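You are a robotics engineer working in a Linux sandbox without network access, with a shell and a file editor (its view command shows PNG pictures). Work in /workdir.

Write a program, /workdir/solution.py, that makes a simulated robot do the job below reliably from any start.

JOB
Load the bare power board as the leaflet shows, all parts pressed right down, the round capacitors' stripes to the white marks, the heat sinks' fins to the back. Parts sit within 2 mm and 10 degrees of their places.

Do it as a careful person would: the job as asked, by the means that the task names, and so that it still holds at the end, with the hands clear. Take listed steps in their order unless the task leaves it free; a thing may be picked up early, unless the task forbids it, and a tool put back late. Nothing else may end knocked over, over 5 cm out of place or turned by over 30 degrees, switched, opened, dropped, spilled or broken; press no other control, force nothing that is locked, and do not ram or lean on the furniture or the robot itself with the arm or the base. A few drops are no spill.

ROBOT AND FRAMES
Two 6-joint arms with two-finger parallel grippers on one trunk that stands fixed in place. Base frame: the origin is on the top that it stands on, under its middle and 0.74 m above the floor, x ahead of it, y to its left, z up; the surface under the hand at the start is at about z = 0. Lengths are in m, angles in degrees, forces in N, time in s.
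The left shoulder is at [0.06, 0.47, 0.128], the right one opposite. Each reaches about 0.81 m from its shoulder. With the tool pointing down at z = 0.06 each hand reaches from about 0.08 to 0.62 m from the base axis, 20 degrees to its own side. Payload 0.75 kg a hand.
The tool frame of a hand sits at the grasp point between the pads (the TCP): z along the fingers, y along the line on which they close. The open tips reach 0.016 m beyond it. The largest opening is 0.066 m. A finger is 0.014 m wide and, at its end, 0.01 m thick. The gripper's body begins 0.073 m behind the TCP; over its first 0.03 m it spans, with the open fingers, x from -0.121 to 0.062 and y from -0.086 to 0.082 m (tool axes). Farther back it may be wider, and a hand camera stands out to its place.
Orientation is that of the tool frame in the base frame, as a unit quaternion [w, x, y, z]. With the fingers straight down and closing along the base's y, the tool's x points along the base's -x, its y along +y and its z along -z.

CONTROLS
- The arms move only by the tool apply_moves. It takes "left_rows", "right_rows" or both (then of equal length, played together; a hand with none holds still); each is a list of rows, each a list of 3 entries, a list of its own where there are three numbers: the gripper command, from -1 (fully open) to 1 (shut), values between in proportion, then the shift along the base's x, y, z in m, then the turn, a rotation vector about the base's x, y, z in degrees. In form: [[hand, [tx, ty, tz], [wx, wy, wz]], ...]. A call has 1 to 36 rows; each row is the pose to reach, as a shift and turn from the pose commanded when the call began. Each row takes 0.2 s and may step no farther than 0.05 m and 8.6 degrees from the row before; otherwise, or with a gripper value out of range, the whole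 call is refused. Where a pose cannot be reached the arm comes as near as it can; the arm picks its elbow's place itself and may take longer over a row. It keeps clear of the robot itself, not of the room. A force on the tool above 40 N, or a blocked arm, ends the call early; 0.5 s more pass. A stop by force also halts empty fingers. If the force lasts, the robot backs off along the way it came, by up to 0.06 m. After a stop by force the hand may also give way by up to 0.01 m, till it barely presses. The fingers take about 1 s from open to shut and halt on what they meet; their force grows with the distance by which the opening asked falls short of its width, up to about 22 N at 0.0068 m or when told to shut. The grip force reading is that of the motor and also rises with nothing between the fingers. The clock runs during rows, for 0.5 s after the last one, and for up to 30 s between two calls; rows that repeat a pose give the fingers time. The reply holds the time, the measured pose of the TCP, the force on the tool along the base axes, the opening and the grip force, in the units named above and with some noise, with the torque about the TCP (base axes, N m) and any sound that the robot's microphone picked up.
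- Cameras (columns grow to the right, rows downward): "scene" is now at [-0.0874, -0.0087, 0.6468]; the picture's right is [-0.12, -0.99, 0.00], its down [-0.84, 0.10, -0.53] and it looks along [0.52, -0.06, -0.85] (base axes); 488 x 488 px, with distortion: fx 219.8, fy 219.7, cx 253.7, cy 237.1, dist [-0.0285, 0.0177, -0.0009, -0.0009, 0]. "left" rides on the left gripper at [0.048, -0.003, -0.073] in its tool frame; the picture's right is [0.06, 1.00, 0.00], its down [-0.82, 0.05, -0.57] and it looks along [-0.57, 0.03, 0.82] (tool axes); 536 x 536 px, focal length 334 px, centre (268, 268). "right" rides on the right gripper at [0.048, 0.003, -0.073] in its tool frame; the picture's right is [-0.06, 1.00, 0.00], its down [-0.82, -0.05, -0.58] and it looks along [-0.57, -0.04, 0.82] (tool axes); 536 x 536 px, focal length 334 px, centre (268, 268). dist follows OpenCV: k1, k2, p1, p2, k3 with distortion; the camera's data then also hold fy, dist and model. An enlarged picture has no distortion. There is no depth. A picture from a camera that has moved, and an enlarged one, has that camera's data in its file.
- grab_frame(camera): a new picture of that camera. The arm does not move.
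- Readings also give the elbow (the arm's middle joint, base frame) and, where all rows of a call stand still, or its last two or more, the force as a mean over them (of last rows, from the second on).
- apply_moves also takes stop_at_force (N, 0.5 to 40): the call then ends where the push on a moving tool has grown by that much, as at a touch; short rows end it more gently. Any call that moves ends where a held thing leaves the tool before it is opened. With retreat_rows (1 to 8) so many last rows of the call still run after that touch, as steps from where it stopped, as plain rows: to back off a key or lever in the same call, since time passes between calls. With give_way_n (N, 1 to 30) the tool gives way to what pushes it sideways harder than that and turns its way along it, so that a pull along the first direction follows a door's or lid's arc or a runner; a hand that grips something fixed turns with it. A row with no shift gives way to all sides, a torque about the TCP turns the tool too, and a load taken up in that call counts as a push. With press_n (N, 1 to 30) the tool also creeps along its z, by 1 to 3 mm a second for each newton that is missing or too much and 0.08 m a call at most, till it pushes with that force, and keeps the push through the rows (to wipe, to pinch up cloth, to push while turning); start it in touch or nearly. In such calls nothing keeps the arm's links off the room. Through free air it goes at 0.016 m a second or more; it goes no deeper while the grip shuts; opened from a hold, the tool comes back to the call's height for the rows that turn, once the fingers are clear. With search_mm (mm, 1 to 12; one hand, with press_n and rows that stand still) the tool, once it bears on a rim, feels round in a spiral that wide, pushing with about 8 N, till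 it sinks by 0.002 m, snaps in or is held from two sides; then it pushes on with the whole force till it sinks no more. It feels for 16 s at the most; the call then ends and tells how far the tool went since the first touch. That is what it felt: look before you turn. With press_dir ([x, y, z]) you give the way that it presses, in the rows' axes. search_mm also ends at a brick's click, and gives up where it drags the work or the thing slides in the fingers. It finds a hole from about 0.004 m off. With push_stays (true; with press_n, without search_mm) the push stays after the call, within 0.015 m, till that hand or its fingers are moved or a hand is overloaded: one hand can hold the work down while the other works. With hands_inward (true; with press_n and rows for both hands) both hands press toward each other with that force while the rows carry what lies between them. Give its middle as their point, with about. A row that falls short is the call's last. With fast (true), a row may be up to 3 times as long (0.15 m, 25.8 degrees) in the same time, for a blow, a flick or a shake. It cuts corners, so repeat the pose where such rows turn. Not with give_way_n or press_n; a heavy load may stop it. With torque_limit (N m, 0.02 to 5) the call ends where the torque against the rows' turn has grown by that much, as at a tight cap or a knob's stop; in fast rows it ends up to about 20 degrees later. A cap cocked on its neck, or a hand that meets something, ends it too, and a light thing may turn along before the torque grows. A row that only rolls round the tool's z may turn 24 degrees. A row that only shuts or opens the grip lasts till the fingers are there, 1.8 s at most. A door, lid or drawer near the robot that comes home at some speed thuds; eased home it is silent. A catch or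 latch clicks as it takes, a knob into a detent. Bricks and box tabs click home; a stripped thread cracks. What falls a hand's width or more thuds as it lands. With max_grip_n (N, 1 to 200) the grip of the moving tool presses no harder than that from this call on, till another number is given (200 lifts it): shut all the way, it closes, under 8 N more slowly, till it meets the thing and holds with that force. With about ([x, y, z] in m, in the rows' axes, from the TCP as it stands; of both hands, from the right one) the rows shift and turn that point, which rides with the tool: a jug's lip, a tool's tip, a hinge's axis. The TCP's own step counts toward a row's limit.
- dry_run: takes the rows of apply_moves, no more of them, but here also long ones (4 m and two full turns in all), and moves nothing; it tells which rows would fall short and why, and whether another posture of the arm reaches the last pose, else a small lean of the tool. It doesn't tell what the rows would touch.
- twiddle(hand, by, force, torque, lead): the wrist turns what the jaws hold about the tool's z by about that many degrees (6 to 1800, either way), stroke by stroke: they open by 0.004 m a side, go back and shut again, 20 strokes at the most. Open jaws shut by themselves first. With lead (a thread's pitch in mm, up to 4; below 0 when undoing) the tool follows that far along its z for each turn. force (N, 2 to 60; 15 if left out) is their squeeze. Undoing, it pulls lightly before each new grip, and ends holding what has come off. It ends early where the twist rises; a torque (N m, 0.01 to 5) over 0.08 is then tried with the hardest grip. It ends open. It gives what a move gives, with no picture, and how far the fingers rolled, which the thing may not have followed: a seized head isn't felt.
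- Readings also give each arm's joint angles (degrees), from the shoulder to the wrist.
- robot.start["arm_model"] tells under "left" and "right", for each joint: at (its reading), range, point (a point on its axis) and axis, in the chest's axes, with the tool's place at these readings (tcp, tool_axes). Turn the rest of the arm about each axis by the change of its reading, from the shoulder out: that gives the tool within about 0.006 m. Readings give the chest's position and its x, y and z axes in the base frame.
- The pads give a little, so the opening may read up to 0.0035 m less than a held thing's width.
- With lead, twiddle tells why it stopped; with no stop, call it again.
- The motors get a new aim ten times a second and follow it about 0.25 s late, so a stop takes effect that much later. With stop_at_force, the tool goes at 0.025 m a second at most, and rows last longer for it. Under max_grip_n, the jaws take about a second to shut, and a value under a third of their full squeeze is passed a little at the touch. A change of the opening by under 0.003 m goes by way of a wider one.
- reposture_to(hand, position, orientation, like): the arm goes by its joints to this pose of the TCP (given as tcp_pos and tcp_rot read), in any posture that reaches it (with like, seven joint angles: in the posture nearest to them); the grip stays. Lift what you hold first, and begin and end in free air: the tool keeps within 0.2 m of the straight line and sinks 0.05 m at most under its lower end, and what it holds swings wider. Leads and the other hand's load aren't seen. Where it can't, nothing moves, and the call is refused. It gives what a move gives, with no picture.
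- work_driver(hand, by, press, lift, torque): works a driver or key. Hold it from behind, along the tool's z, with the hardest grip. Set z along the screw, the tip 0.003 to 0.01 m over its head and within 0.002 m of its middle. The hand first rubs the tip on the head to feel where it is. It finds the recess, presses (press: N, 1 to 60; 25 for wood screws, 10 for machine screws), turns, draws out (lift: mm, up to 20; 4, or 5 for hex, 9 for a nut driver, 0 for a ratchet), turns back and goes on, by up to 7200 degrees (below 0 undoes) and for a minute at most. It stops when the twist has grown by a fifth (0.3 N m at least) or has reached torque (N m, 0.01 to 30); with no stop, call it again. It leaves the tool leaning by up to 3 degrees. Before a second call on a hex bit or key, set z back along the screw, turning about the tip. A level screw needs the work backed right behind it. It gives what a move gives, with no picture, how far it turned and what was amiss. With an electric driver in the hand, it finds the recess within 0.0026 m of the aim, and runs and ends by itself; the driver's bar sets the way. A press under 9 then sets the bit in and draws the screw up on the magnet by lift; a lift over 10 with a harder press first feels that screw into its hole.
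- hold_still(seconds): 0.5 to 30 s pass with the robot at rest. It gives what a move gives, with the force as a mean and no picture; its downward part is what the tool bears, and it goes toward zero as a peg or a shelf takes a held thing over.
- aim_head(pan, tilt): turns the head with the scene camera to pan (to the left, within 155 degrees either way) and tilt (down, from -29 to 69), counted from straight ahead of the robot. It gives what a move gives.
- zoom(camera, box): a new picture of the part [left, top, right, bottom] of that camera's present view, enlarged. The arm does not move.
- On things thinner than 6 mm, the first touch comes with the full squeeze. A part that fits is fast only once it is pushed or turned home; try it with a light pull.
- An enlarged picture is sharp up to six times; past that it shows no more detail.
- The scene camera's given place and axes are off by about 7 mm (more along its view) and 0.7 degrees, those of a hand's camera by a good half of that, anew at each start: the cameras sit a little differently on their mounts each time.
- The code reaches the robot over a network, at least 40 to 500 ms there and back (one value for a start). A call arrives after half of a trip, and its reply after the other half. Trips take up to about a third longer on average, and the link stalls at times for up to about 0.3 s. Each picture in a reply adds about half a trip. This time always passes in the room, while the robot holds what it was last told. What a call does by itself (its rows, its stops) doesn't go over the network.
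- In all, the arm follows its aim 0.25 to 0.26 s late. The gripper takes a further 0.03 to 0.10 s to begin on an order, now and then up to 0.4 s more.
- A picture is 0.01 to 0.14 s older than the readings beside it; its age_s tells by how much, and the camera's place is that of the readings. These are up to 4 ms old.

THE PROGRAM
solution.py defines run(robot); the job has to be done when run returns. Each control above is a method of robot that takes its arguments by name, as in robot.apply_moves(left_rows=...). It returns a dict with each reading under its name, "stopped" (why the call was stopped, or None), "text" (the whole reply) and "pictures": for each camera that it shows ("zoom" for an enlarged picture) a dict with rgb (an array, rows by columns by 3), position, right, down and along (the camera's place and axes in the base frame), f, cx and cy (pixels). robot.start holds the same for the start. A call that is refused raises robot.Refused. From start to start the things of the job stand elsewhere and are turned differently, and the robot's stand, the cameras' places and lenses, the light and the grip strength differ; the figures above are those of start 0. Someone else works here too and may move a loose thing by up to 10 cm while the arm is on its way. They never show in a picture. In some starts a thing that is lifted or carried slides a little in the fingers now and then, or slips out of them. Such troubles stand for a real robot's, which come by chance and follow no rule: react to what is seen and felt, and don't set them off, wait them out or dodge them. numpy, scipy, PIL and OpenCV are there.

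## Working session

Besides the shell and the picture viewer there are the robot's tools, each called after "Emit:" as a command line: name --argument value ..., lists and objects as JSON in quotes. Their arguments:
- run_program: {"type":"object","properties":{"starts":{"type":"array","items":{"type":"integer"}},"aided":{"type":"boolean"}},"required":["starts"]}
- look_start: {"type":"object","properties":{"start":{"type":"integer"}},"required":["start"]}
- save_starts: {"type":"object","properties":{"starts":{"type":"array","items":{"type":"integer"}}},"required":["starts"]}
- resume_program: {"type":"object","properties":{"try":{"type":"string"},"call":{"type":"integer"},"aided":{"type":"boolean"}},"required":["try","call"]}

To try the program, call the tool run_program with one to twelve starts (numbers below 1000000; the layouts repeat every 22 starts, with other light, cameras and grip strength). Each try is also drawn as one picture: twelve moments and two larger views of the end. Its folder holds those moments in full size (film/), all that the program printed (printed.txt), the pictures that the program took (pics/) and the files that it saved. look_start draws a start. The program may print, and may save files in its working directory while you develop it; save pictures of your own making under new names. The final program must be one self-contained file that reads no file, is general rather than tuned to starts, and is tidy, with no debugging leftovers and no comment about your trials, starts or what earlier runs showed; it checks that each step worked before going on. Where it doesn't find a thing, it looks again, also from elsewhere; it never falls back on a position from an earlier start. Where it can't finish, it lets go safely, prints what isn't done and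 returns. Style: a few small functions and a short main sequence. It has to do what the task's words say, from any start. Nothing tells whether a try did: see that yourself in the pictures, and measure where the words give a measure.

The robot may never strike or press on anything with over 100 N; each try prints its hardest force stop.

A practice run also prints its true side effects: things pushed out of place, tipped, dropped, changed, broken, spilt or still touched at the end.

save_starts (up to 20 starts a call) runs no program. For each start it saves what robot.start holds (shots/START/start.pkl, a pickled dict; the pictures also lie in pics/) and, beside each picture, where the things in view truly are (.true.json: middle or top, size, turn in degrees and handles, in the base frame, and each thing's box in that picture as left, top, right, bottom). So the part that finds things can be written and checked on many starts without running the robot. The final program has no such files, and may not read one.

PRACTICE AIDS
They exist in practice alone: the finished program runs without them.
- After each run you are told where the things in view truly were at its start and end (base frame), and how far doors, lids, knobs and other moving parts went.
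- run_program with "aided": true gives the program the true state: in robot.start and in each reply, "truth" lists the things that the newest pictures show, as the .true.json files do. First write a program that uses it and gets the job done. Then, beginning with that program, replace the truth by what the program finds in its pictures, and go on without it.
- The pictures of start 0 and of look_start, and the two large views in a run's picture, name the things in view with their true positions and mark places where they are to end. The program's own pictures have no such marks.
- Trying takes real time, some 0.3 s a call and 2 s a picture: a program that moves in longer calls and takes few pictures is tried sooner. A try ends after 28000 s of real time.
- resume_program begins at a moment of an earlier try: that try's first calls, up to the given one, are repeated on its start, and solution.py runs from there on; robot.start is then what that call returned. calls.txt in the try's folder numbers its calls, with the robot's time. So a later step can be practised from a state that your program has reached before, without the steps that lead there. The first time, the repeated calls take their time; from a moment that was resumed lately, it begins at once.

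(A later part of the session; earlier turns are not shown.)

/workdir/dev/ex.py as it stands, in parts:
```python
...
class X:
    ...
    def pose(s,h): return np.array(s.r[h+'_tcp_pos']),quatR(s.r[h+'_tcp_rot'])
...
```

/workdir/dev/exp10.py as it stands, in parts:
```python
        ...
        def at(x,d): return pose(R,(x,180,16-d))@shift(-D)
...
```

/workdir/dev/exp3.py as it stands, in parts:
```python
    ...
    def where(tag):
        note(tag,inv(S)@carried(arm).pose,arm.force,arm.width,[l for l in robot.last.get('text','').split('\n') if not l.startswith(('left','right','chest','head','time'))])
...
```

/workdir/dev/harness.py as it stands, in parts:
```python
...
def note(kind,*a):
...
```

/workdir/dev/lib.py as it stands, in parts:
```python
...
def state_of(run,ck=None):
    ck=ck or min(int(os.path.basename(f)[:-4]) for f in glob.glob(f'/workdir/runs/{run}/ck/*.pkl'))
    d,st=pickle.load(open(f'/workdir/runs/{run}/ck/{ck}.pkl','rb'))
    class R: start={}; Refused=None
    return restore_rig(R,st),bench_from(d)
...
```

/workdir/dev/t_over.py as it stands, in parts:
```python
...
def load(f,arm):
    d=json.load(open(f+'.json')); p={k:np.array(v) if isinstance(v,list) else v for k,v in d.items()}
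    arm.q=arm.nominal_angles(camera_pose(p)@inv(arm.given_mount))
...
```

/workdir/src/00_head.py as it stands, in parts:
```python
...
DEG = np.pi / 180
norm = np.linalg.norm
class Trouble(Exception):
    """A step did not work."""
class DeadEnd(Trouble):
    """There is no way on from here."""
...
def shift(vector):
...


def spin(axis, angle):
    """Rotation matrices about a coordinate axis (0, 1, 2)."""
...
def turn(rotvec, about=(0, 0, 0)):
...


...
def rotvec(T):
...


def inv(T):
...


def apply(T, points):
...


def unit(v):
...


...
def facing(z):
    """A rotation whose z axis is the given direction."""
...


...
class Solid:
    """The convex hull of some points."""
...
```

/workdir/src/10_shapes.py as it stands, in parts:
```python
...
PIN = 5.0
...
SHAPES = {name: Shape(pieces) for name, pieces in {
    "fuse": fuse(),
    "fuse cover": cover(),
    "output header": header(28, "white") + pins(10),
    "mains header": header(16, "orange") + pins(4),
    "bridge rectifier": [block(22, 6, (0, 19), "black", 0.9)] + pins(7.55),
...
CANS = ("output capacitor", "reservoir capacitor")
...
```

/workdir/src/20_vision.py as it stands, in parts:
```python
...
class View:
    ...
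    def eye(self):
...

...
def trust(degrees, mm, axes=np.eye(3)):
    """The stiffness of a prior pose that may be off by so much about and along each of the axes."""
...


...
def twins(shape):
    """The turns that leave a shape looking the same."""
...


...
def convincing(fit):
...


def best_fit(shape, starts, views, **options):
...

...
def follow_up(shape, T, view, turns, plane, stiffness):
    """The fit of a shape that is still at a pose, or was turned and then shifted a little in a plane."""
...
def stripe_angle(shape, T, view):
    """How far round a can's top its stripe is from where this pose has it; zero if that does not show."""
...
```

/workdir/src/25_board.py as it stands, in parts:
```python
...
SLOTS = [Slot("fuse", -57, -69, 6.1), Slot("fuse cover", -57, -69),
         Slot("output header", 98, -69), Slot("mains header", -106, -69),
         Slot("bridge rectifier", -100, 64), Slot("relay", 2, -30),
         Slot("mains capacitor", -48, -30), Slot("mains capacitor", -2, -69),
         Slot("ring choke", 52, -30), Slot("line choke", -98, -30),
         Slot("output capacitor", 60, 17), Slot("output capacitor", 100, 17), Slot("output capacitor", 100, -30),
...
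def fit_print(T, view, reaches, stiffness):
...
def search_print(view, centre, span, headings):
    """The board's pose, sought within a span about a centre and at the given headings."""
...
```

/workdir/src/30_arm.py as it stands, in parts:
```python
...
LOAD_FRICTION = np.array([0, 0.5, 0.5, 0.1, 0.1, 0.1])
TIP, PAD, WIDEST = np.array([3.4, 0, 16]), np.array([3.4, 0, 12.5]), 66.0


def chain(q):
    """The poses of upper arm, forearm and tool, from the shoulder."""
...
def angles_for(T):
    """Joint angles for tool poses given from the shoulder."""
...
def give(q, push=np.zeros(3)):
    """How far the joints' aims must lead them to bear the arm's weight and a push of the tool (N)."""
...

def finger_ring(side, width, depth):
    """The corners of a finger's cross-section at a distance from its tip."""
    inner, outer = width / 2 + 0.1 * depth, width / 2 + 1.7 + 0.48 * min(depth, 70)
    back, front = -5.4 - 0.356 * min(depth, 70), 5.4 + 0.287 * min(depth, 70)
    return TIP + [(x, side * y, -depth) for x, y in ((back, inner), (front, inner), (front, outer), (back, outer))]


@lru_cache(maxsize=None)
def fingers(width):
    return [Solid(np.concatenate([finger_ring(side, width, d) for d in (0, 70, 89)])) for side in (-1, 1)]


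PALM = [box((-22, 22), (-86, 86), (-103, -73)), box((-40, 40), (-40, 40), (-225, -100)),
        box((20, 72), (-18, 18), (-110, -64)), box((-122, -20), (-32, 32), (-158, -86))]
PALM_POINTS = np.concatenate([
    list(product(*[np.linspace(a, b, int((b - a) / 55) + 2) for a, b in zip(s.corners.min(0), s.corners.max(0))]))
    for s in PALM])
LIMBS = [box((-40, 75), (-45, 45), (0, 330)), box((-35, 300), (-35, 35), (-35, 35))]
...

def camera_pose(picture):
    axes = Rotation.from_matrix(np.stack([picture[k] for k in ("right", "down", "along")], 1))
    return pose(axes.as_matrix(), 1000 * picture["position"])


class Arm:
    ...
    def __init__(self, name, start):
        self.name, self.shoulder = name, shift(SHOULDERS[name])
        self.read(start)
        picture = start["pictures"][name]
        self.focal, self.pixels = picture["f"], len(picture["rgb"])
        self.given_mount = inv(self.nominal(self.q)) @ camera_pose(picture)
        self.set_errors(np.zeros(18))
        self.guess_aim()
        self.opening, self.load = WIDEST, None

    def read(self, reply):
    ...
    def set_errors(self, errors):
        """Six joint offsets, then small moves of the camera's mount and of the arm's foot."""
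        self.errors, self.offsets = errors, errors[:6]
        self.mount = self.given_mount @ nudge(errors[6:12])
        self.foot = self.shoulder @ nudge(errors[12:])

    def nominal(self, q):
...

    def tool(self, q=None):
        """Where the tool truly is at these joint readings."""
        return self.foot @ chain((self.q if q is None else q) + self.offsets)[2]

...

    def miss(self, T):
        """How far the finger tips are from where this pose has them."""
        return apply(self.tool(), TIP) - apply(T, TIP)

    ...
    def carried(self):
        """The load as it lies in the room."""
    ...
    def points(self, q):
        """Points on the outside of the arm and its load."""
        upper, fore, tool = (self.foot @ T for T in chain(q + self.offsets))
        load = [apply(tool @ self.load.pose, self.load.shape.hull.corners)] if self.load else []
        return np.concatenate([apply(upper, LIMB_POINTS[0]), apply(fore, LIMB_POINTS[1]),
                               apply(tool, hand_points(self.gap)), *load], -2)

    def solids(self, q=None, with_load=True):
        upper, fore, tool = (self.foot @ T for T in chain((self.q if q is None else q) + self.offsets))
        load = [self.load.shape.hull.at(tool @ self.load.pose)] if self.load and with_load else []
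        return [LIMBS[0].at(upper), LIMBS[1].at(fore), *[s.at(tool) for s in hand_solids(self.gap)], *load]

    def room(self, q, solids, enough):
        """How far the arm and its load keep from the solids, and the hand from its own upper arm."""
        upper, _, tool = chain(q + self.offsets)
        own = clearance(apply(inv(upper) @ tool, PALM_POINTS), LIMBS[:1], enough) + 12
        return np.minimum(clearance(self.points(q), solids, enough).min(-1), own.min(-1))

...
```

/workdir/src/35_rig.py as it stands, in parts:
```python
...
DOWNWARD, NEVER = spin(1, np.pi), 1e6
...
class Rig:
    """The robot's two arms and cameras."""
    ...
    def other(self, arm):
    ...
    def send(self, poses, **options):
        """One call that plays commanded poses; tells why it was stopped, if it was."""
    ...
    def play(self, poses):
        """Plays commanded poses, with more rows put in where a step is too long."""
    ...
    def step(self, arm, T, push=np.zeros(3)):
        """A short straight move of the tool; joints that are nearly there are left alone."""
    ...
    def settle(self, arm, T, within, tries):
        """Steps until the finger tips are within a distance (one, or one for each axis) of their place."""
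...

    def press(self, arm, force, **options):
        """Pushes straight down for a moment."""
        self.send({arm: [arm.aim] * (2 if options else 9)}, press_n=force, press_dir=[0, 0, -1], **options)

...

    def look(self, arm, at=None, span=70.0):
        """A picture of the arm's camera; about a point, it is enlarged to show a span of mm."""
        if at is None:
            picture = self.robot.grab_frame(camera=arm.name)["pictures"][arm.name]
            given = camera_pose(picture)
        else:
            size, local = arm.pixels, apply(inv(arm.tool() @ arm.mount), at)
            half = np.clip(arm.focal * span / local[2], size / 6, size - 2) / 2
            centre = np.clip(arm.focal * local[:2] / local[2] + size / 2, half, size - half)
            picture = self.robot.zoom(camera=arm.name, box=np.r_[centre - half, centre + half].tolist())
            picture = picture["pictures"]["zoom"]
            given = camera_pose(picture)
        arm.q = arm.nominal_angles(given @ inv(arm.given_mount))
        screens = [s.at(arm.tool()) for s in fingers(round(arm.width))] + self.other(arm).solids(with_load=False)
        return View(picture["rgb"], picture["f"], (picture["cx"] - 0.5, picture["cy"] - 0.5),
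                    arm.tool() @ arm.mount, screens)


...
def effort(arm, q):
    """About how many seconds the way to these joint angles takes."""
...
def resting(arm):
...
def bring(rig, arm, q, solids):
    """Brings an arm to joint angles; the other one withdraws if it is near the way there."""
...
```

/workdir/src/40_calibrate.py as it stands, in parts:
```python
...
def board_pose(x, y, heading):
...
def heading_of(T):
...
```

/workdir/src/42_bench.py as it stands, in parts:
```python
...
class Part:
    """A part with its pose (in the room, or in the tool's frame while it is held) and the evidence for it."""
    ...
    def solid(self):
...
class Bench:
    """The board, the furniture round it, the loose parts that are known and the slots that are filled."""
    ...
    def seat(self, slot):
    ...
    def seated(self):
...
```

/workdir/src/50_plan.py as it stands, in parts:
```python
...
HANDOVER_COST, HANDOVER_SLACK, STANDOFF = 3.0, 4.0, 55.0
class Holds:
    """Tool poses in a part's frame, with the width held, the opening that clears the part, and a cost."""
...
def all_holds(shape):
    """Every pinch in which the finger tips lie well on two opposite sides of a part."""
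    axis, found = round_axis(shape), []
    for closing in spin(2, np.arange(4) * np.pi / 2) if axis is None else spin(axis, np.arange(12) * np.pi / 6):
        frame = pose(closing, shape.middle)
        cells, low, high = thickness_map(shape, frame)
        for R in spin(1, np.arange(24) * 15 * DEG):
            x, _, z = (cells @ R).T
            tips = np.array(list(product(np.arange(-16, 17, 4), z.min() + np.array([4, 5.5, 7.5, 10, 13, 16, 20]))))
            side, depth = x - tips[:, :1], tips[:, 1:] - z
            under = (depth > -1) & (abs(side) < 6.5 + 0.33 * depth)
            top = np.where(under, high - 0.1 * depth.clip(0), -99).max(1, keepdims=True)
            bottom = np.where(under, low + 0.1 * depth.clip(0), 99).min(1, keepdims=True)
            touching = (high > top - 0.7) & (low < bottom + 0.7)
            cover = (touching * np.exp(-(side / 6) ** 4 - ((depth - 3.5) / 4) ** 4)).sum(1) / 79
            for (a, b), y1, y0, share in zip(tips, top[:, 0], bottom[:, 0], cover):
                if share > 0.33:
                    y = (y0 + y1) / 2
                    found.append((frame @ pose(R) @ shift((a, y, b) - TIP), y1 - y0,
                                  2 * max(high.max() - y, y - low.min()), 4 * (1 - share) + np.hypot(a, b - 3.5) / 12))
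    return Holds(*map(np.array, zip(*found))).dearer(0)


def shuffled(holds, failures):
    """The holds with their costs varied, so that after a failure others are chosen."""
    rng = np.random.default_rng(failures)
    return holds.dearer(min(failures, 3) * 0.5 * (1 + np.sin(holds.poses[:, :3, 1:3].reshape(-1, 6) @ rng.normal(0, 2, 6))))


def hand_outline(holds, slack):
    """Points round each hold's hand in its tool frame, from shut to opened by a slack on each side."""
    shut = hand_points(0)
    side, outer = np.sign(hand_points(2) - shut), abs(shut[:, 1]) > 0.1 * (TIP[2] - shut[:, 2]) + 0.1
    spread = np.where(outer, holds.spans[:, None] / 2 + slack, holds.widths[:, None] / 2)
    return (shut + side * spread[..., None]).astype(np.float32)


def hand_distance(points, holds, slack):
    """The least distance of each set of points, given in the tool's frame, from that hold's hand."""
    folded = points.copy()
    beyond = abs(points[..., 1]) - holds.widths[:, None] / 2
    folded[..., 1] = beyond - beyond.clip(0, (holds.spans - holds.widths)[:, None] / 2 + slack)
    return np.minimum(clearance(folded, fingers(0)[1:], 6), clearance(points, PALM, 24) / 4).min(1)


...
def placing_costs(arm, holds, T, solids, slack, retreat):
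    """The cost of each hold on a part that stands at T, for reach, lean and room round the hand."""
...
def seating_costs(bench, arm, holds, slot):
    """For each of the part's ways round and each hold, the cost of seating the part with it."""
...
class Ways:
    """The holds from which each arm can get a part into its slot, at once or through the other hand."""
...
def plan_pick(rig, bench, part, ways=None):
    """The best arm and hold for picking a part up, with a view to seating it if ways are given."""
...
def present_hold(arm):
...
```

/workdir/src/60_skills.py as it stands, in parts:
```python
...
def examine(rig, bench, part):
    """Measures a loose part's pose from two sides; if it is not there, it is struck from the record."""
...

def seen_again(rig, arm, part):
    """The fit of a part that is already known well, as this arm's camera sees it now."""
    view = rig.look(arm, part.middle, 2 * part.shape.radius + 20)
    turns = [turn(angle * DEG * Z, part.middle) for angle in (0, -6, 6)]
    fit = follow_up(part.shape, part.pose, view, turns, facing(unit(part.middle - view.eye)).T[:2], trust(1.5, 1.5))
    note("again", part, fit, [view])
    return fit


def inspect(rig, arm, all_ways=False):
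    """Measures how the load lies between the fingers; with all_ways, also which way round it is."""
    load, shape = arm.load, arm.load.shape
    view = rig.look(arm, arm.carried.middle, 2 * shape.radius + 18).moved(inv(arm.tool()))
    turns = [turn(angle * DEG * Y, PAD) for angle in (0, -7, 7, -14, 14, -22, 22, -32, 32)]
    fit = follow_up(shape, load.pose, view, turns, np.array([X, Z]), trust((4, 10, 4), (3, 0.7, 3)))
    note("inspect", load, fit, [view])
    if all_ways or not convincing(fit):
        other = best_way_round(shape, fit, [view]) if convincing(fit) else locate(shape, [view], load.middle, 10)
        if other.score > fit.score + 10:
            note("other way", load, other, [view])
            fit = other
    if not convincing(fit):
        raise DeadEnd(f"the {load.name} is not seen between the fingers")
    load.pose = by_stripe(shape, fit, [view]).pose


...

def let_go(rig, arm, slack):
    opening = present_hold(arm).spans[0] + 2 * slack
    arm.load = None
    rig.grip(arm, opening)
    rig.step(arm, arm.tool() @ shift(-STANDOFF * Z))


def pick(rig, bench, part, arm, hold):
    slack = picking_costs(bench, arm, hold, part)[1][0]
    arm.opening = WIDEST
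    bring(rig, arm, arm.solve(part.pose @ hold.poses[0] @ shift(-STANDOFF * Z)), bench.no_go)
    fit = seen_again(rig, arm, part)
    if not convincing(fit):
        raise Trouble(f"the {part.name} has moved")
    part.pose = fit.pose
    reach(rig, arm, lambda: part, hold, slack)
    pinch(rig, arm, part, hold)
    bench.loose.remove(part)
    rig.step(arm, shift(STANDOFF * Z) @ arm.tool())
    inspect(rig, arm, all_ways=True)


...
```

```bash
cd /workdir; cat runs/023_start7/log.txt | cut -c1-220
```

```text
+x depth 4.3 tilt -0.3 -90.5 F-4 | -86.7 F-6 | -86.9 F-8
+x depth 8.4 tilt -0.2 -91.0 F-4 | -86.8 F-5 | -86.9 F-8
+x depth 13.7 tilt -0.4 -88.1 F-5 | -86.6 F-6 | -86.6 F-9
+x depth 19.8 tilt -0.2 -88.7 F-4 | -86.6 F-6 | -86.7 F-8
+x depth 25.8 tilt -0.4 -87.0 F-4 | -86.9 F-7 | -86.9 F-10
+x depth 32.9 tilt -0.2 -89.2 F-3 | -87.5 F-6 | -87.7 F-10
+x depth 41.1 tilt -0.3 -95.8 F-5 | -93.8 F-5 | -94.0 F-10
+x depth 54.6 tilt -0.5 -94.5 F-3 | -93.9 F-7 | -94.2 F-10
+y depth 4.1 tilt -0.3 -101.4 F-4 | -99.3 F-6 | -99.3 F-7
+y depth 8.9 tilt -0.4 -99.5 F-5 | -99.3 F-7 | -99.0 F-12
+y depth 14.1 tilt -0.1 -103.2 F-4 | -99.2 F-4 | -99.1 F-8
+y depth 20.0 tilt -0.2 -104.7 F-5 | -99.8 F-4 | -99.3 F-7
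+y depth 25.8 tilt -0.2 -102.2 F-4 | -99.4 F-5 | -99.4 F-8
+y depth 33.0 tilt -0.2 -108.2 F-5 | -105.3 F-4 | -105.2 F-9
+y depth 42.7 tilt -0.1 -116.2 F-4 | -113.1 F-6 | -113.1 F-8
+y depth 54.8 tilt -0.3 -114.1 F-4 | -113.2 F-6 | -113.4 F-10
-x depth 4.0 tilt -0.3 -88.0 F-5 | -85.6 F-5 | -85.9 F-10
-x depth 9.3 tilt -0.5 -88.0 F-4 | -85.8 F-6 | -85.9 F-9
-x depth 13.4 tilt -0.5 -89.8 F-4 | -85.7 F-6 | -85.9 F-7
-x depth 20.3 tilt -0.6 -87.2 F-4 | -85.8 F-6 | -86.0 F-10
-x depth 26.4 tilt -0.4 -88.6 F-4 | -85.9 F-5 | -86.1 F-8
-x depth 32.5 tilt -0.5 -86.6 F-6 | -86.6 F-3 | -86.9 F-10
-x depth 42.1 tilt -0.2 -102.5 F-4 | -97.7 F-4 | -96.8 F-8
-x depth 55.1 tilt -0.2 -98.0 F-3 | -96.7 F-7 | -96.9 F-10
```

```bash
cd /workdir
cat > solution.py <<'E'
def run(robot):
    robot.hold_still(seconds=20)
E
```

```text
(no output)
```

Emit:
run_program --starts '[3]'

```text
start 3: the program ran to its end; ended at 21 s after 1 calls; force stops 0; side effects: none; picture: runs/024_start3/film.png
truly, at the start (base frame, m): bare power board middle [0.35, -0.035, 0.026], turned -90.0 degrees; main transformer middle [0.46, 0.443, 0.017], turned -5.0 degrees; standby transformer middle [0.209, -0.261, 0.019], turned -144.0 degrees; output capacitor middle [0.27, -0.188, 0.015], turned 95.0 degrees; output capacitor middle [0.35, -0.42, 0.025], turned -90.0 degrees; output capacitor middle [0.35, 0.265, 0.025], turned -90.0 degrees; line choke middle [0.138, 0.149, 0.009], turned 38.0 degrees; ring choke middle [0.454, -0.492, 0.011], turned 38.0 degrees; mains capacitor middle [0.445, -0.25, 0.022], turned -90.0 degrees; mains capacitor middle [0.165, -0.22, 0.006], turned 118.0 degrees; relay middle [0.378, -0.197, 0.015], turned -154.0 degrees; bridge rectifier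 middle [0.13, 0.116, 0.003], turned 132.0 degrees; mains header middle [0.167, 0.033, 0.005], turned 7.0 degrees; output header middle [0.353, -0.479, 0.012], turned 41.0 degrees; heat sink middle [0.499, 0.236, 0.022], turned -15.0 degrees; heat sink middle [0.197, -0.471, 0.022], turned -101.0 degrees
truly, at the end (base frame, m): bare power board middle [0.35, -0.035, 0.026], turned -90.0 degrees; main transformer middle [0.46, 0.443, 0.017], turned -5.0 degrees; standby transformer middle [0.209, -0.261, 0.019], turned -144.0 degrees; output capacitor middle [0.27, -0.188, 0.015], turned 95.0 degrees; output capacitor middle [0.35, -0.42, 0.025], turned -90.0 degrees; output capacitor middle [0.35, 0.265, 0.025], turned -90.0 degrees; line choke middle [0.138, 0.149, 0.009], turned 38.0 degrees; ring choke middle [0.454, -0.492, 0.011], turned 38.0 degrees; mains capacitor middle [0.445, -0.25, 0.022], turned -90.0 degrees; mains capacitor middle [0.165, -0.22, 0.006], turned 118.0 degrees; relay middle [0.378, -0.197, 0.015], turned -154.0 degrees; bridge rectifier middle [0.13, 0.116, 0.003], turned 132.0 degrees; mains header middle [0.167, 0.033, 0.005], turned 7.0 degrees; output header middle [0.353, -0.479, 0.012], turned 41.0 degrees; heat sink middle [0.499, 0.236, 0.022], turned -15.0 degrees; heat sink middle [0.197, -0.471, 0.022], turned -101.0 degrees
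```

```bash
cd /workdir; python3 -c "
import cv2,numpy as np
a=cv2.imread('runs/019_start3/film.png'); b=cv2.imread('runs/024_start3/film.png'); print(a.shape)
cv2.imwrite('/tmp/m.png',np.vstack([cv2.resize(x[600:,:],None,fx=1.2,fy=1.2) for x in (a,b)]))"; python3 - <<'E'
import json,glob
names=set()
for f in glob.glob('/workdir/shots/*/pics/*.true.json'):
    d=json.load(open(f)); d=d if isinstance(d,list) else d.get('things',d)
    names|={t['name'] for t in d}
print(names)
E
tail -5 runs/019_start3/log.txt | cut -c1-200
```

```text
(1000, 1280, 3)
{'standby transformer', 'bridge rectifier', 'output header', 'mains header', 'main transformer', 'output capacitor', 'fuse cover', 'bare power board', 'relay', 'ceramic fuse', 'heat sink', 'mains capacitor', 'ring choke', 'reservoir capacitor', 'line choke'}
878 1696 seen (-0.8 0.2 -0.9)(-0.1 -0.6 -0.5) off 0.9 -0.8 F (3.4 5.5 2.9) w 23.6
     truth (367.0 64.0 52.0) minus belief (-0.3 3.2 -2.1) in seat (-4.2 -0.0 14.5) yaw -86.0 tilt 0
881 1701 seated reservoir capacitor 63 0.70 at (366.9 60.0 55.2) moved (-0.1 0.2 0.2) (-0.8 0.4 -0.4)
     truth (367.0 64.0 52.0) minus belief (0.1 4.0 -3.2)  yaw -86.0 tilt 0
RESULT reservoir capacitor True 1701
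```

View /tmp/m.png

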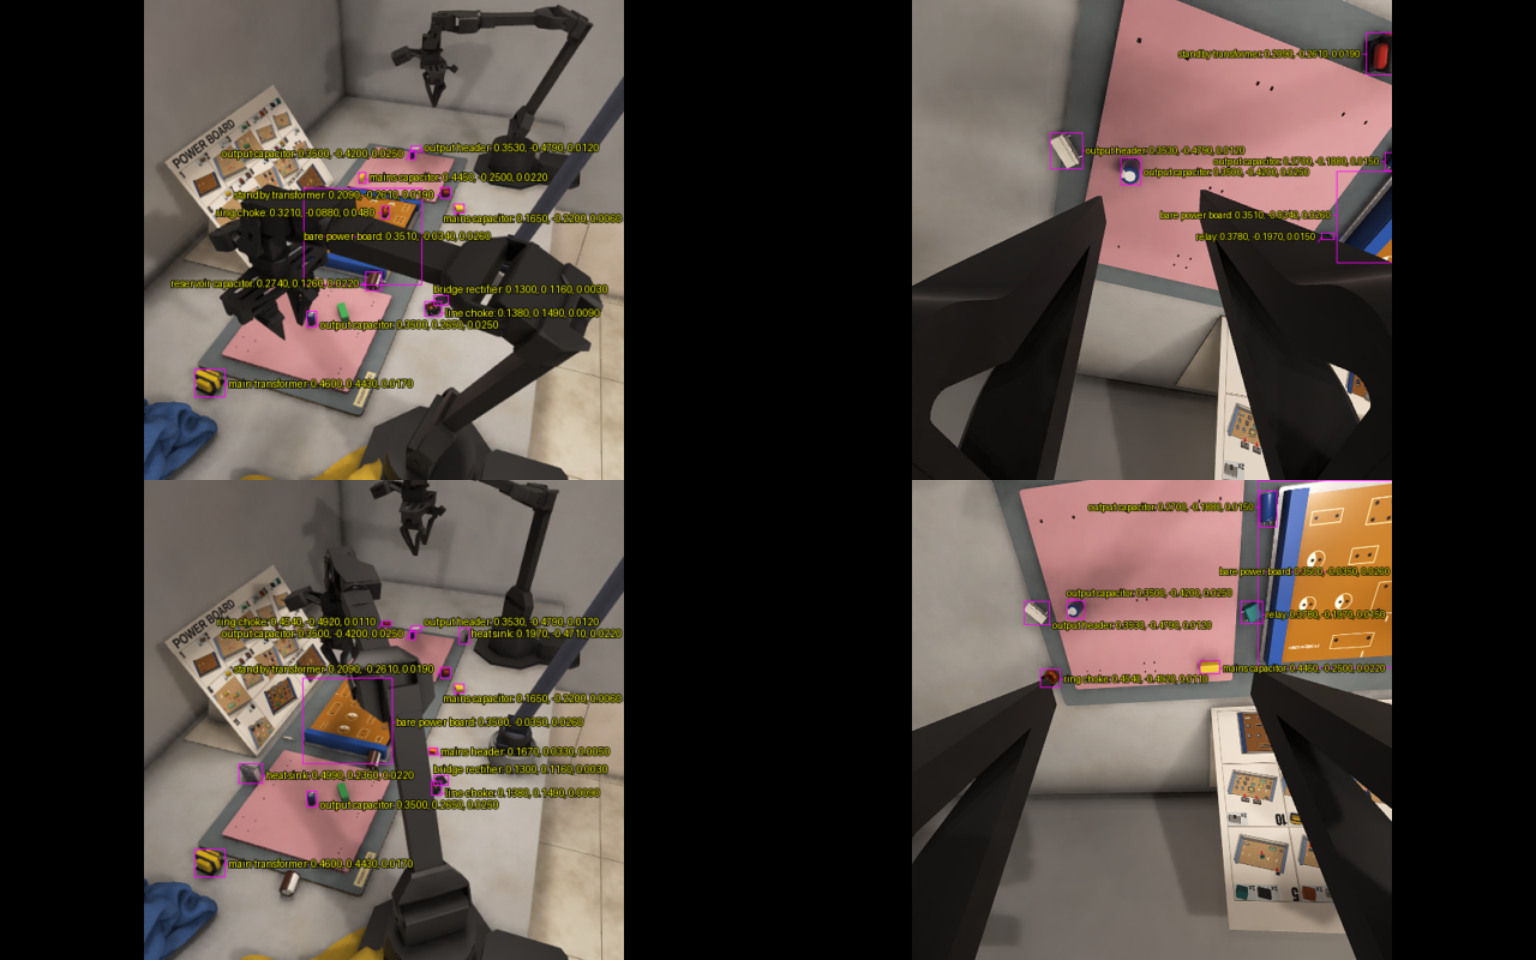

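```bash
cd /workdir; python3 dev/seats.py '019*' fuse | sed 's/pr [0-9]*([^)]*)([^)]*)//' | cut -c1-250
```

```text
_s1 243 mains heade  A[0.4 0.4 7.3] D[0.8 -0.0 2.8] P[0.6 -0.1 2.1] H[1.5 1.0 2.3] S[1.1 1.0 1.7] slip (-0.1 0.0 0.1) -0.1 | seated 48 0.74 (0.5 -0.0 0.1) 
s12 251 mains capac  A[-0.5 0.1 6.6] D[-0.1 0.5 3.1] P[-0.2 0.6 3.0] F[0.4 2.5 -2.5] H[1.1 4.6 -4.1] S[1.2 1.6 -1.0] slip (0.4 -0.1 -3.2) 7.8 | seated 72 0.87 (-0.0 -0.4 -0.4) 
s12 278 output capa  A[-0.5 0.4 6.4] D[0.0 -0.5 2.9] P[-0.0 -0.2 0.9] H[1.6 1.8 -2.4] S[0.7 0.7 -0.5] slip (0.9 0.0 -1.9) 2.9 | seated 65 0.87 (-0.0 0.0 0.3) 
s12 318 main transf  A[-0.5 0.3 6.7] D[0.5 0.4 1.8] H[0.7 0.5 0.4] S[0.2 -0.0 0.7] slip (0.1 0.1 -0.3) 0.2 | seated 149 0.82 (-0.0 -0.3 1.1) 
s13 299 mains heade  A[0.4 0.2 6.4] D[-1.1 -0.0 4.5] P[-0.6 -0.3 4.4] F[0.6 -1.2 -0.1] H[-5.6 -1.0 -2.3] S[-1.3 0.4 2.5] slip (-0.3 0.3 -5.4) 21.6 
s13 362 mains heade  A[-0.1 0.5 6.8] D[-1.0 -0.8 3.4] P[-0.7 -0.6 3.0] F[3.1 -0.9 -1.0] H[-1.4 0.7 -1.8] S[-1.0 -0.1 -1.0] slip (-0.4 0.0 -1.0) -5.3 | seated 51 0.76 (-0.0 -0.0 1.4) OFF ['1.49', '-0.49'] 
s19 329 mains heade  A[0.5 -0.2 5.9] D[0.8 -0.3 0.4] H[-1.0 0.3 -2.3] S[-0.5 0.8 -1.5] slip (-0.9 -0.0 -1.8) -0.7 | seated 53 0.86 (0.2 0.3 -0.5) 
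s19 422 output head  A[-0.2 0.3 6.2] D[1.0 0.4 2.9] P[1.0 0.3 2.8] F[-0.7 -1.3 -1.2] H[0.8 -1.2 -2.0] S[-2.7 -1.8 -0.6] slip (-1.4 -0.0 -1.5) -4.0 
s19 437 output head  A[0.2 0.3 7.1] D[0.6 0.4 3.3] P[0.6 0.4 3.0] F[-2.5 -1.5 -0.5] H[-1.9 -1.2 -0.3] S[-3.5 -1.9 0.1] slip (-0.0 0.0 -0.2) -0.4 
s19 452 output head  A[-0.1 0.6 6.2] D[0.8 0.5 3.0] P[1.0 0.3 0.8] H[1.4 0.5 0.1] S[0.3 -0.4 0.4] slip (-0.0 0.0 0.0) -0.2 | seated 68 0.81 (-0.1 -0.2 -0.4) 
_s3 579 ring choke  A[0.1 0.1 6.3] D[-1.3 0.7 4.2] P[-1.2 0.3 2.8] F[-1.6 1.2 -4.3] H[-2.2 2.8 -4.1] S[-0.6 -1.3 -0.3] slip (2.4 -0.0 -2.7) -12.3 | seated 48 0.64 (-0.1 0.2 -0.0) 
_s3 634 heat sink  A[-0.0 0.0 6.4] *snap D[0.3 0.7 -0.4] H[-0.5 4.8 -10.0] *pop 
_s3 684 heat sink  A[-0.1 -0.2 7.9] *snap D[-0.3 0.6 0.0] H[0.6 4.1 -6.6] 
_s3 741 heat sink  A[-0.3 0.5 7.3] D[0.4 0.8 2.2] *snap H[1.2 3.6 -3.7] S[0.4 0.4 1.6] slip (0.9 0.2 -5.2) 1.3 | seated 30 0.63 (0.2 -0.3 1.5) OFF ['0.62', '1.03'] 
_s3 834 heat sink  A[-0.2 -0.0 6.5] D[0.0 0.8 1.6] *snap H[-3.0 1.5 -9.6] S[-0.7 -0.1 -1.5] slip (2.3 0.0 -7.7) -0.1 | seated 118 0.86 (0.0 -0.1 0.3) 
_s3 874 reservoir c  A[-0.2 0.2 6.9] D[0.1 1.2 1.0] *snap H[-2.3 2.0 -2.6] S[-0.8 0.2 -0.9] slip (0.7 0.1 -1.4) 2.5 | seated 63 0.70 (-0.1 0.2 0.2) 
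_s5 396 output head  A[-0.2 -0.1 7.0] D[0.2 -0.1 3.2] P[-0.1 -0.1 0.1] H[-0.5 -0.4 -0.0] S[-0.7 -0.5 -0.0] slip (-0.0 0.0 -0.0) 0.1 | seated 68 0.77 (0.4 0.1 1.8) OFF ['0.78', '-0.30'] 
_s6 139 relay  A[-0.5 0.2 6.8] D[-0.5 -0.3 3.0] P[-0.5 -0.3 2.9] F[-2.0 -0.5 -1.6] H[-4.0 0.3 -3.7] S[-1.3 1.0 -0.5] slip (1.2 0.1 -2.8) 3.3 | seated 38 0.68 (0.3 -0.1 2.6) OFF ['1.17', '0.45'] 
_s6 183 line choke  A[-0.3 -0.0 6.4] D[-0.2 -0.1 1.4] H[-0.9 2.2 -5.2] S[-0.6 0.2 -0.5] slip (1.1 -0.0 -4.6) 2.4 | seated 78 0.72 (-0.1 0.4 -0.0) 
_s6 221 main transf  A[0.3 -0.3 5.7] D[-0.7 -0.8 1.9] H[-0.3 -0.9 0.2] S[0.2 0.2 1.1] slip (-0.1 0.0 -0.3) -0.3 | seated 136 0.81 (0.4 -0.0 1.3) OFF ['0.40', '0.14'] 
_s6 250 output capa  A[-0.1 0.4 5.8] D[-0.3 0.6 3.0] P[-0.3 0.7 2.9] F[0.8 -0.3 -2.2] H[0.5 1.8 -3.3] S[-0.6 1.1 -1.0] slip (0.6 -0.1 -1.5) -5.2 | seated 59 0.83 (0.1 0.3 0.5) 
_s6 336 heat sink  A[-0.0 0.2 5.2] D[-0.2 0.5 3.7] P[-0.3 0.6 3.7] *snap F[0.7 -1.5 -1.4] H[0.0 1.2 -5.4] S[0.2 -0.0 -0.3] slip (-2.0 0.1 -4.6) -2.7 | seated 146 0.85 (0.0 -0.0 -0.4) 
_s7 153 heat sink  A[1.7 1.0 5.5] D[0.1 0.5 1.8] *snap H[-2.7 0.4 -5.3] S[-0.1 -0.2 0.0] slip (2.2 0.0 -5.2) 0.3 | seated 104 0.85 (-0.1 0.1 0.1) 
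_s7 192 reservoir c  A[0.8 -0.3 5.6] D[1.0 -0.4 5.6] P[-0.2 -0.9 1.6] *snap H[1.6 -1.3 -0.6] S[-0.1 0.2 0.9] slip (1.0 0.3 -1.1) 1.6 | seated 67 0.75 (0.1 0.0 0.8) 
_s7 320 ring choke  A[-0.1 -0.1 6.6] D[-1.1 -1.8 5.4] P[-1.2 -2.1 5.2] F[-0.6 0.1 0.5] H[-1.0 -0.4 0.1] S[-0.5 -0.7 1.9] slip (0.5 -0.2 -1.7) -1.0 | seated 51 0.74 (0.3 -0.1 1.2) OFF ['0.69', '0.07'] 
```

```bash
cd /workdir; cp -r src /tmp/src_019; mkdir -p dev/old; cp -r src dev/old/src_019; python3 - <<'E'
import re
def sub(f,a,b,cnt=1):
    s=open(f).read(); assert a in s,(f,a); open(f,'w').write(s.replace(a,b) if cnt==0 else s.replace(a,b,cnt))
def between(f,a,b,new):
    s=open(f).read(); i=s.index(a); j=s.index(b,i) if b else len(s); open(f,'w').write(s[:i]+new+s[j:])
f='src/30_arm.py'
sub(f,'''TIP, PAD, WIDEST = np.array([3.4, 0, 16]), np.array([3.4, 0, 12.5]), 66.0
''','''TIP, PAD, WIDEST = 16 * Z, 10 * Z, 66.0
CAMERA_PLACES = {"left": (48, -3.2, -73), "right": (48, 3.2, -73)}

# A finger's cross-sections: distance from its tip, extent along x, extent outward from its pad.
FINGER_END = ((0, -7, 7, 0, 10), (36, -7, 7, 0, 10))
FINGER_ROOT = ((29, -9, 9, 0, 17), (36, -18, 15, 0, 24), (60, -22, 20, 0, 30), (89, -28, 28, 0, 38))
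FINGER_AS_SEEN = ((0, -1.4, 9.4, 0, 1.7), (70, -26.3, 29.5, 7, 35.3), (89, -26.3, 29.5, 8.9, 35.3))
''')
between(f,'def finger_ring','PALM = [','''def finger_corners(sections, side, width):
    return np.array([(x, side * (width / 2 + y), TIP[2] - depth) for depth, back, front, inner, outer in sections
                     for x in (back, front) for y in (inner, outer)], float)


@lru_cache(maxsize=None)
def fingers(width, *pieces):
    """Both fingers at this opening, as the solids that touch things or else as the given pieces."""
    return [Solid(finger_corners(sections, side, width)) for side in (-1, 1)
            for sections in pieces or (FINGER_END, FINGER_ROOT)]


''')
between(f,'@lru_cache(maxsize=None)\ndef hand_points','def camera_pose','''@lru_cache(maxsize=None)
def hand_points(width):
    """Points on the outside of a hand with this opening, closest together at the finger tips."""
    end = [(x, width / 2 + y, TIP[2] - depth) for depth in (0, 4, 8, 13, 18, 24) for x in (-7, 0, 7) for y in (0, 5, 10)
           if depth == 0 or y == 10 or (x and not y)]
    finger = np.r_[end, finger_corners(FINGER_ROOT, 1, width)]
    return np.concatenate([finger * (1, -1, 1), finger, PALM_POINTS])


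''')
sub(f,'''        self.set_errors(np.zeros(18))
''','''        self.tool_offset = shift(self.given_mount[:3, 3] - CAMERA_PLACES[name])
        self.set_errors(np.zeros(18))
''')
sub(f,'self.mount = self.given_mount @','self.mount = inv(self.tool_offset) @ self.given_mount @')
between(f,'    def tool(self','    def miss','''    def links(self, q=None):
        """Where upper arm, forearm and tool truly are at these joint readings."""
        upper, fore, tool = (self.foot @ T for T in chain((self.q if q is None else q) + self.offsets))
        return upper, fore, tool @ self.tool_offset

    def tool(self, q=None):
        return self.links(q)[2]

    def solve(self, T):
        return angles_for(inv(self.foot) @ T @ inv(self.tool_offset)) - self.offsets

''')
sub(f,'upper, fore, tool = (self.foot @ T for T in chain(q + self.offsets))','upper, fore, tool = self.links(q)')
between(f,'    def solids(self','    def room','''    def solids(self, q=None, seen=False):
        """The arm with its load, or else the bare arm as it is seen."""
        upper, fore, tool = self.links(q)
        hand = fingers(self.gap, FINGER_AS_SEEN) if seen else fingers(self.gap)
        load = [self.load.solid] if self.load and not seen else []
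        return [LIMBS[0].at(upper), LIMBS[1].at(fore), *[solid.at(tool) for solid in hand + PALM + load]]

''')
sub(f,'upper, _, tool = chain(q + self.offsets)','upper, _, tool = self.links(q)')
f='src/35_rig.py'
sub(f,'[s.at(arm.tool()) for s in fingers(round(arm.width))] + self.other(arm).solids(with_load=False)','[s.at(arm.tool()) for s in fingers(round(arm.width), FINGER_AS_SEEN)]\n        screens += self.other(arm).solids(seen=True)')
between(f,'    def press(self','    def look','''    def bear_down(self, arm, T, force):
        """Pushes the tool down with about this force, keeping it over a pose."""
        self.step(arm, shift((arm.miss(T)[2] - 1.5) * Z) @ T, -force * Z)

    def feel_round(self, arm):
        """Lets the tool feel in a spiral for where its load sinks in."""
        self.send({arm: [arm.aim] * 2}, press_n=12, press_dir=[0, 0, -1], search_mm=4)

    def grip(self, arm, opening, push=np.zeros(3)):
        """Sets the opening, with the arm aimed where it is so that it does not creep on."""
        arm.opening = float(np.clip(opening, 0, WIDEST))
        self.play({arm: [arm.nominal(arm.q + give(arm.q, push))]})

''')
f='src/50_plan.py'
between(f,'            under = (depth','    return Holds(*map(np.array','''            under = (depth > -1) & (abs(side) < 8)
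            top = np.where(under, high, -99).max(1, keepdims=True)
            bottom = np.where(under, low, 99).min(1, keepdims=True)
            patches = (high > top - 0.7) * (low < bottom + 0.7) * np.exp(-(side / 6.5) ** 6) * (depth / 2).clip(0, 1)
            for (a, b), y1, y0, area, moment in zip(tips, top[:, 0], bottom[:, 0], patches.sum(1), patches @ cells):
                if area > 26:
                    y = (y0 + y1) / 2
                    found.append((frame @ pose(R) @ shift((a, y, b) - TIP), y1 - y0,
                                  2 * max(high.max() - y, y - low.min()), 4 * np.exp(-area / 70) + norm(moment) / area / 10))
''')
sub(f,'min(failures, 3) * 0.5 *','min(failures, 3) * 0.8 *')
between(f,'    side, outer = np.sign','def hand_distance','''    side, outward = np.sign(hand_points(2) - shut), np.minimum(abs(shut[:, 1]) / 10, 1)
    spread = holds.widths[:, None] / 2 + outward * ((holds.spans - holds.widths)[:, None] / 2 + slack)
    return (shut + side * spread[..., None]).astype(np.float32)


''')
sub(f,'fingers(0)[1:]','fingers(0)[2:]')
f='src/60_skills.py'
sub(f,'''def let_go(rig, arm, slack):
    opening = present_hold(arm).spans[0] + 2 * slack
    arm.load = None
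    rig.grip(arm, opening)''','''def let_go(rig, arm, slack, push=np.zeros(3)):
    opening = present_hold(arm).spans[0] + 2 * slack
    arm.load = None
    rig.grip(arm, opening, push)''')
between(f,'def seen_again','def inspect','''def seen_again(rig, arm, part, depth_error=1.5):
    """The fit of a part that is already known well, as this arm's camera sees it now."""
    view = rig.look(arm, part.middle, 2 * part.shape.radius + 20)
    turns, axes = [turn(angle * DEG * Z, part.middle) for angle in (0, -6, 6)], facing(unit(part.middle - view.eye))
    fit = follow_up(part.shape, part.pose, view, turns, axes.T[:2], trust(1.5, (1.5, 1.5, depth_error), axes))
    note("again", part, fit, [view])
    return fit


''')
sub(f,'    fit = seen_again(rig, arm, part)\n','    fit = seen_again(rig, arm, part, 0.12)\n')
E
cat > src/70_seat.py <<'E'
# ---------------------------------------------------------------- seating a part

ENTRY = {"fuse": 6.0, "fuse cover": 9.0}


def check_board(rig, bench, arm, slot):
    """Refits the board's pose about a slot as this arm's camera sees it now."""
    view = rig.look(arm)
    view.screens += [part.solid for part in bench.seated + ([arm.carried] if arm.load else [])]
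    known = board_pose(*bench.board[:2, 3], heading_of(bench.board))
    fit = fit_print(known, view, (2.5, 2, 1.5, 1, 1), trust((0.1, 0.1, 0.3), (1, 1, 0.4)))
    if fit.share < 0.6:
        fit = max(fit, search_print(view, known[:2, 3], 110, heading_of(known) + np.arange(-15, 16, 3) * DEG), key=score_of)
    note("print", fit.score, fit.share, inv(bench.board) @ fit.pose)
    if fit.score > 20 and fit.share > 0.5:
        bench.board = pose(spin(2, heading_of(fit.pose)), apply(fit.pose, slot[1:])) @ shift(-np.array(slot[1:]))


def off_seat(bench, slot, T):
    """For a part at this pose, how far its foot is beside its seat and how far above it at the most."""
    shape = SHAPES[slot.name]
    foot = np.array([X, -X, Y / 2, -Y / 2]) * shape.half * (0.8, slot.name != "fuse", 0)
    offsets = min((apply(inv(bench.seat(slot)) @ T @ twin, foot) - foot for twin in twins(shape)), key=norm)
    if slot.name != "fuse" and T[2, 2] < 0.9:
        return NEVER, NEVER
    return norm(offsets[:, :2], axis=1).max(), offsets[:, 2].max()


def engaged(bench, slot, T):
    """Whether a part at this pose has entered its slot."""
    aside, above = off_seat(bench, slot, T)
    return aside < 4 and above < ENTRY.get(slot.name, PIN) - 2


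def seating_pose(bench, arm, slot):
    """The handiest pose of the tool at which its load is seated."""
    costs = seating_costs(bench, arm, present_hold(arm), slot)[:, 0]
    if costs.min() >= NEVER:
        raise Trouble(f"the {slot.name} lies badly in the fingers")
    return bench.seat(slot) @ twins(arm.load.shape)[costs.argmin()] @ inv(arm.load.pose)


def line_up(rig, bench, arm, slot):
    """Brings the load over its slot and looks at both; gives the tool's pose at which it is seated."""
    goal = seating_pose(bench, arm, slot)
    for _ in range(2):
        bring(rig, arm, arm.solve(shift(48 * Z) @ goal), bench.no_go)
        check_board(rig, bench, arm, slot)
        inspect(rig, arm, all_ways=True)
        planned, goal = goal, seating_pose(bench, arm, slot)
        if norm(rotvec(goal @ inv(planned))) < 20 * DEG and norm((goal - planned)[:3, 3]) < 15:
            return goal
    raise Trouble(f"the {slot.name} could not be lined up")


def go_in(rig, bench, arm, slot, goal):
    """Lowers the load, feels round if it stands on something and pushes it in; tells whether it has entered."""
    def height():
        return off_seat(bench, slot, arm.carried.pose)[1]

    entry = ENTRY.get(slot.name, PIN)
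    rig.step(arm, shift((entry + 5) * Z) @ goal)
    rig.settle(arm, shift((entry + 1.5) * Z) @ goal, (0.7, 0.7, 1.5), 5)
    note("above", arm, slot, bench)
    rig.step(arm, shift((entry - 3) * Z) @ goal)
    note("down", arm, slot, bench)
    for force in (4, 9):
        if height() > entry - 2.6:
            rig.bear_down(arm, goal, force)
            note("pushed", arm, slot, bench)
    if height() > entry - 1.6:
        rig.feel_round(arm)
        note("felt", arm, slot, bench)
    for force in (9, 14):
        if 1 < height() < entry - 1.6:
            rig.bear_down(arm, goal, force)
            note("home", arm, slot, bench)
    inspect(rig, arm)
    note("seen", arm, slot, bench)
    return engaged(bench, slot, arm.carried.pose)


def insert(rig, bench, arm, slot):
    for _ in range(3):
        if go_in(rig, bench, arm, slot, line_up(rig, bench, arm, slot)):
            bench.filled.append(slot)
            return let_go(rig, arm, 2.5, -4 * Z)
        rig.step(arm, shift(40 * Z) @ arm.tool())
    raise DeadEnd(f"the {slot.name} does not go in")


def pressing_holds():
    """Poses of the shut hand, upright or leaning, whose lowest part is at the origin."""
    leans, tip = np.arange(-24, 25, 12) * DEG, finger_corners([(0, -7, 7, -10, 10)], 1, 0)
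    turns = [spin(2, a) @ spin(0, b) @ spin(1, c) @ DOWNWARD for a, b, c in product(np.arange(4) * np.pi / 2, leans, leans)]
    poses = [pose(R) @ shift(-tip[tip @ R[2] < (tip @ R[2]).min() + 0.1].mean(0)) for R in turns]
    return Holds(np.array(poses), *np.zeros((3, len(poses))))


def press_home(rig, bench, slot, force):
    """Presses on the top of a part with shut fingers; gives how far it stands proud as they feel it."""
    def top():
        return bench.seat(slot) @ shift((SHAPES[slot.name].middle + SHAPES[slot.name].half) * Z)

    holds, over = pressing_holds(), shift(3 * Z) @ top()
    costs = np.array([placing_costs(arm, holds, over, bench.solids(), 0, 40) + effort(arm, arm.solve(over @ holds.poses)) / 2
                      for arm in rig.arms])
    which, k = divmod(costs.argmin(), len(holds))
    arm = rig.arms[which]
    arm.opening = 0
    bring(rig, arm, arm.solve(shift(40 * Z) @ top() @ holds.poses[k]), bench.no_go)
    check_board(rig, bench, arm, slot)
    goal = top() @ holds.poses[k]
    rig.settle(arm, shift(5 * Z) @ goal, (1.2, 1.2, 3), 3)
    rig.step(arm, goal)
    for _ in range(2):
        rig.bear_down(arm, goal, force)
        note("top press", arm.name, arm.miss(goal), arm.force)
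    proud = arm.miss(goal)[2]
    rig.step(arm, shift(STANDOFF * Z) @ arm.tool())
    rig.grip(arm, WIDEST)
    return proud


def plainly_in(rig, bench, slot):
    """Whether one look from the nearest hand shows the part in its slot and the right way round."""
    part = Part(slot.name, bench.seat(slot))
    arm = min(rig.arms, key=lambda arm: norm(arm.tool()[:3, 3] - part.middle))
    view = rig.look(arm, part.middle, 2 * part.shape.radius + 30)
    view.screens += [other.solid for other in bench.seated if norm(other.middle - part.middle) > 5]
    starts = [shift(height * Z) @ part.pose for height in (0, 1.5, 3, 4.5)]
    fit = best_fit(part.shape, starts, [view], stiffness=trust((2, 2, 2), (0.3, 0.3, 1.5)))
    note("seated", part, fit, [view])
    return convincing(fit) and engaged(bench, slot, fit.pose) and abs(stripe_angle(part.shape, fit.pose, view)) < 40 * DEG


def measured_in(rig, bench, slot, most):
    """Whether two looks show the part in its slot, at most so proud; if not, it counts as loose again."""
    part = Part(slot.name, bench.seat(slot))
    bench.filled.remove(slot)
    bench.loose.append(part)
    found = examine(rig, bench, part)
    aside, above = off_seat(bench, slot, part.pose)
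    note("off seat", aside, above)
    if not found or aside > 3.5 or above > most:
        return False
    bench.loose.remove(part)
    bench.filled.append(slot)
    return True


def confirm(rig, bench, slot):
    """Presses a part right down in its slot and makes sure of it."""
    for force in (18, 24):
        if not plainly_in(rig, bench, slot) and not measured_in(rig, bench, slot, ENTRY.get(slot.name, PIN) - 1.5):
            raise Trouble(f"the {slot.name} has not stayed in its place")
        if abs(press_home(rig, bench, slot, force)) < 1:
            return
    if not measured_in(rig, bench, slot, 1.5):
        raise Trouble(f"the {slot.name} does not go right down")
E
cd dev; cat > t2.py <<'E'
from lib import *
rig,bench=state_of('019_start7',132) if False else (None,None)
class R: start=pickle.load(open('/workdir/shots/7/start.pkl','rb')); Refused=None
rig=Rig(R); bench=Bench(board_pose(350,0,np.pi/2))
for arm in rig.arms: arm.q=resting(arm)
seen=set()
for i,slot in enumerate(SLOTS):
    if slot.name in seen: continue
    seen.add(slot.name); bench.filled=SLOTS[:i]; t=time.process_time(); ways=Ways(rig,bench,slot); sh=SHAPES[slot.name]; out=[]
    for label,Rr in (('up',np.eye(3)),('side',spin(0,90*DEG)),('side2',spin(0,-90*DEG)),('down',spin(0,np.pi)),('end',spin(1,90*DEG))):
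        if slot.name=='fuse' and label!='up' or label=='side2' and slot.name!='heat sink' or label=='end' and slot.name in CANS: continue
        p=Part(slot.name,pose(spin(2,.5)@Rr,(350,300,0))); c=apply(p.pose,sh.corners); p.pose[2,3]=15-(c[:,2].min() if label!='up' or slot.name=='fuse' else 0); bench.loose=[p]
        cost,arm,hold=plan_pick(rig,bench,p,ways); out.append('%s %.1f'%(label,min(cost,99)))
    print('%-20s'%slot.name,len(ways.holds),[ (len(v),round(v.costs.min(initial=99),1)) for v in ways.seating.values()],out,'%.1fs'%(time.process_time()-t),flush=True)
E
python3 t2.py
```

```text
fuse                 3912 [(48, np.float64(6.7)), (144, np.float64(3.0))] ['up 99.0'] 6.3s
fuse cover           2872 [(112, np.float64(4.5)), (452, np.float64(1.5))] ['up 6.4', 'side 7.0', 'down 7.8', 'end 8.5'] 1.4s
output header        2688 [(290, np.float64(1.4)), (38, np.float64(6.9))] ['up 2.4', 'side 14.2', 'down 13.3', 'end 10.4'] 4.2s
mains header         2348 [(20, np.float64(7.0)), (202, np.float64(1.4))] ['up 10.8', 'side 11.6', 'down 11.2', 'end 10.7'] 1.7s
bridge rectifier     2600 [(270, np.float64(1.8)), (462, np.float64(0.9))] ['up 3.0', 'side 8.7', 'down 8.3', 'end 8.2'] 1.4s
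relay                3008 [(616, np.float64(1.7)), (606, np.float64(1.7))] ['up 2.5', 'side 9.0', 'down 9.0', 'end 9.8'] 1.9s
mains capacitor      3080 [(402, np.float64(1.8)), (676, np.float64(0.9))] ['up 2.9', 'side 7.1', 'down 6.8', 'end 8.0'] 1.6s
ring choke           1522 [(426, np.float64(0.6)), (272, np.float64(1.9))] ['up 1.3', 'side 10.7', 'down 10.9', 'end 9.6'] 2.5s
line choke           2496 [(64, np.float64(3.4)), (418, np.float64(0.5))] ['up 5.4', 'side 5.7', 'down 6.1', 'end 8.0'] 1.6s
output capacitor     5560 [(977, np.float64(1.0)), (325, np.float64(1.7))] ['up 1.7', 'side 10.5', 'down 10.8'] 7.1s
standby transformer  1692 [(278, np.float64(1.0)), (104, np.float64(4.3))] ['up 1.7', 'side 11.5', 'down 11.6', 'end 11.0'] 2.9s
main transformer     1994 [(624, np.float64(0.8)), (626, np.float64(0.9))] ['up 1.5', 'side 6.5', 'down 6.5', 'end 6.7'] 1.9s
heat sink            1483 [(198, np.float64(1.3)), (293, np.float64(1.1))] ['up 1.9', 'side 7.3', 'side2 7.9', 'down 7.2', 'end 11.6'] 1.6s
reservoir capacitor  4600 [(140, np.float64(3.8)), (1063, np.float64(1.2))] ['up 5.8', 'side 7.1', 'down 7.5'] 3.3s
```

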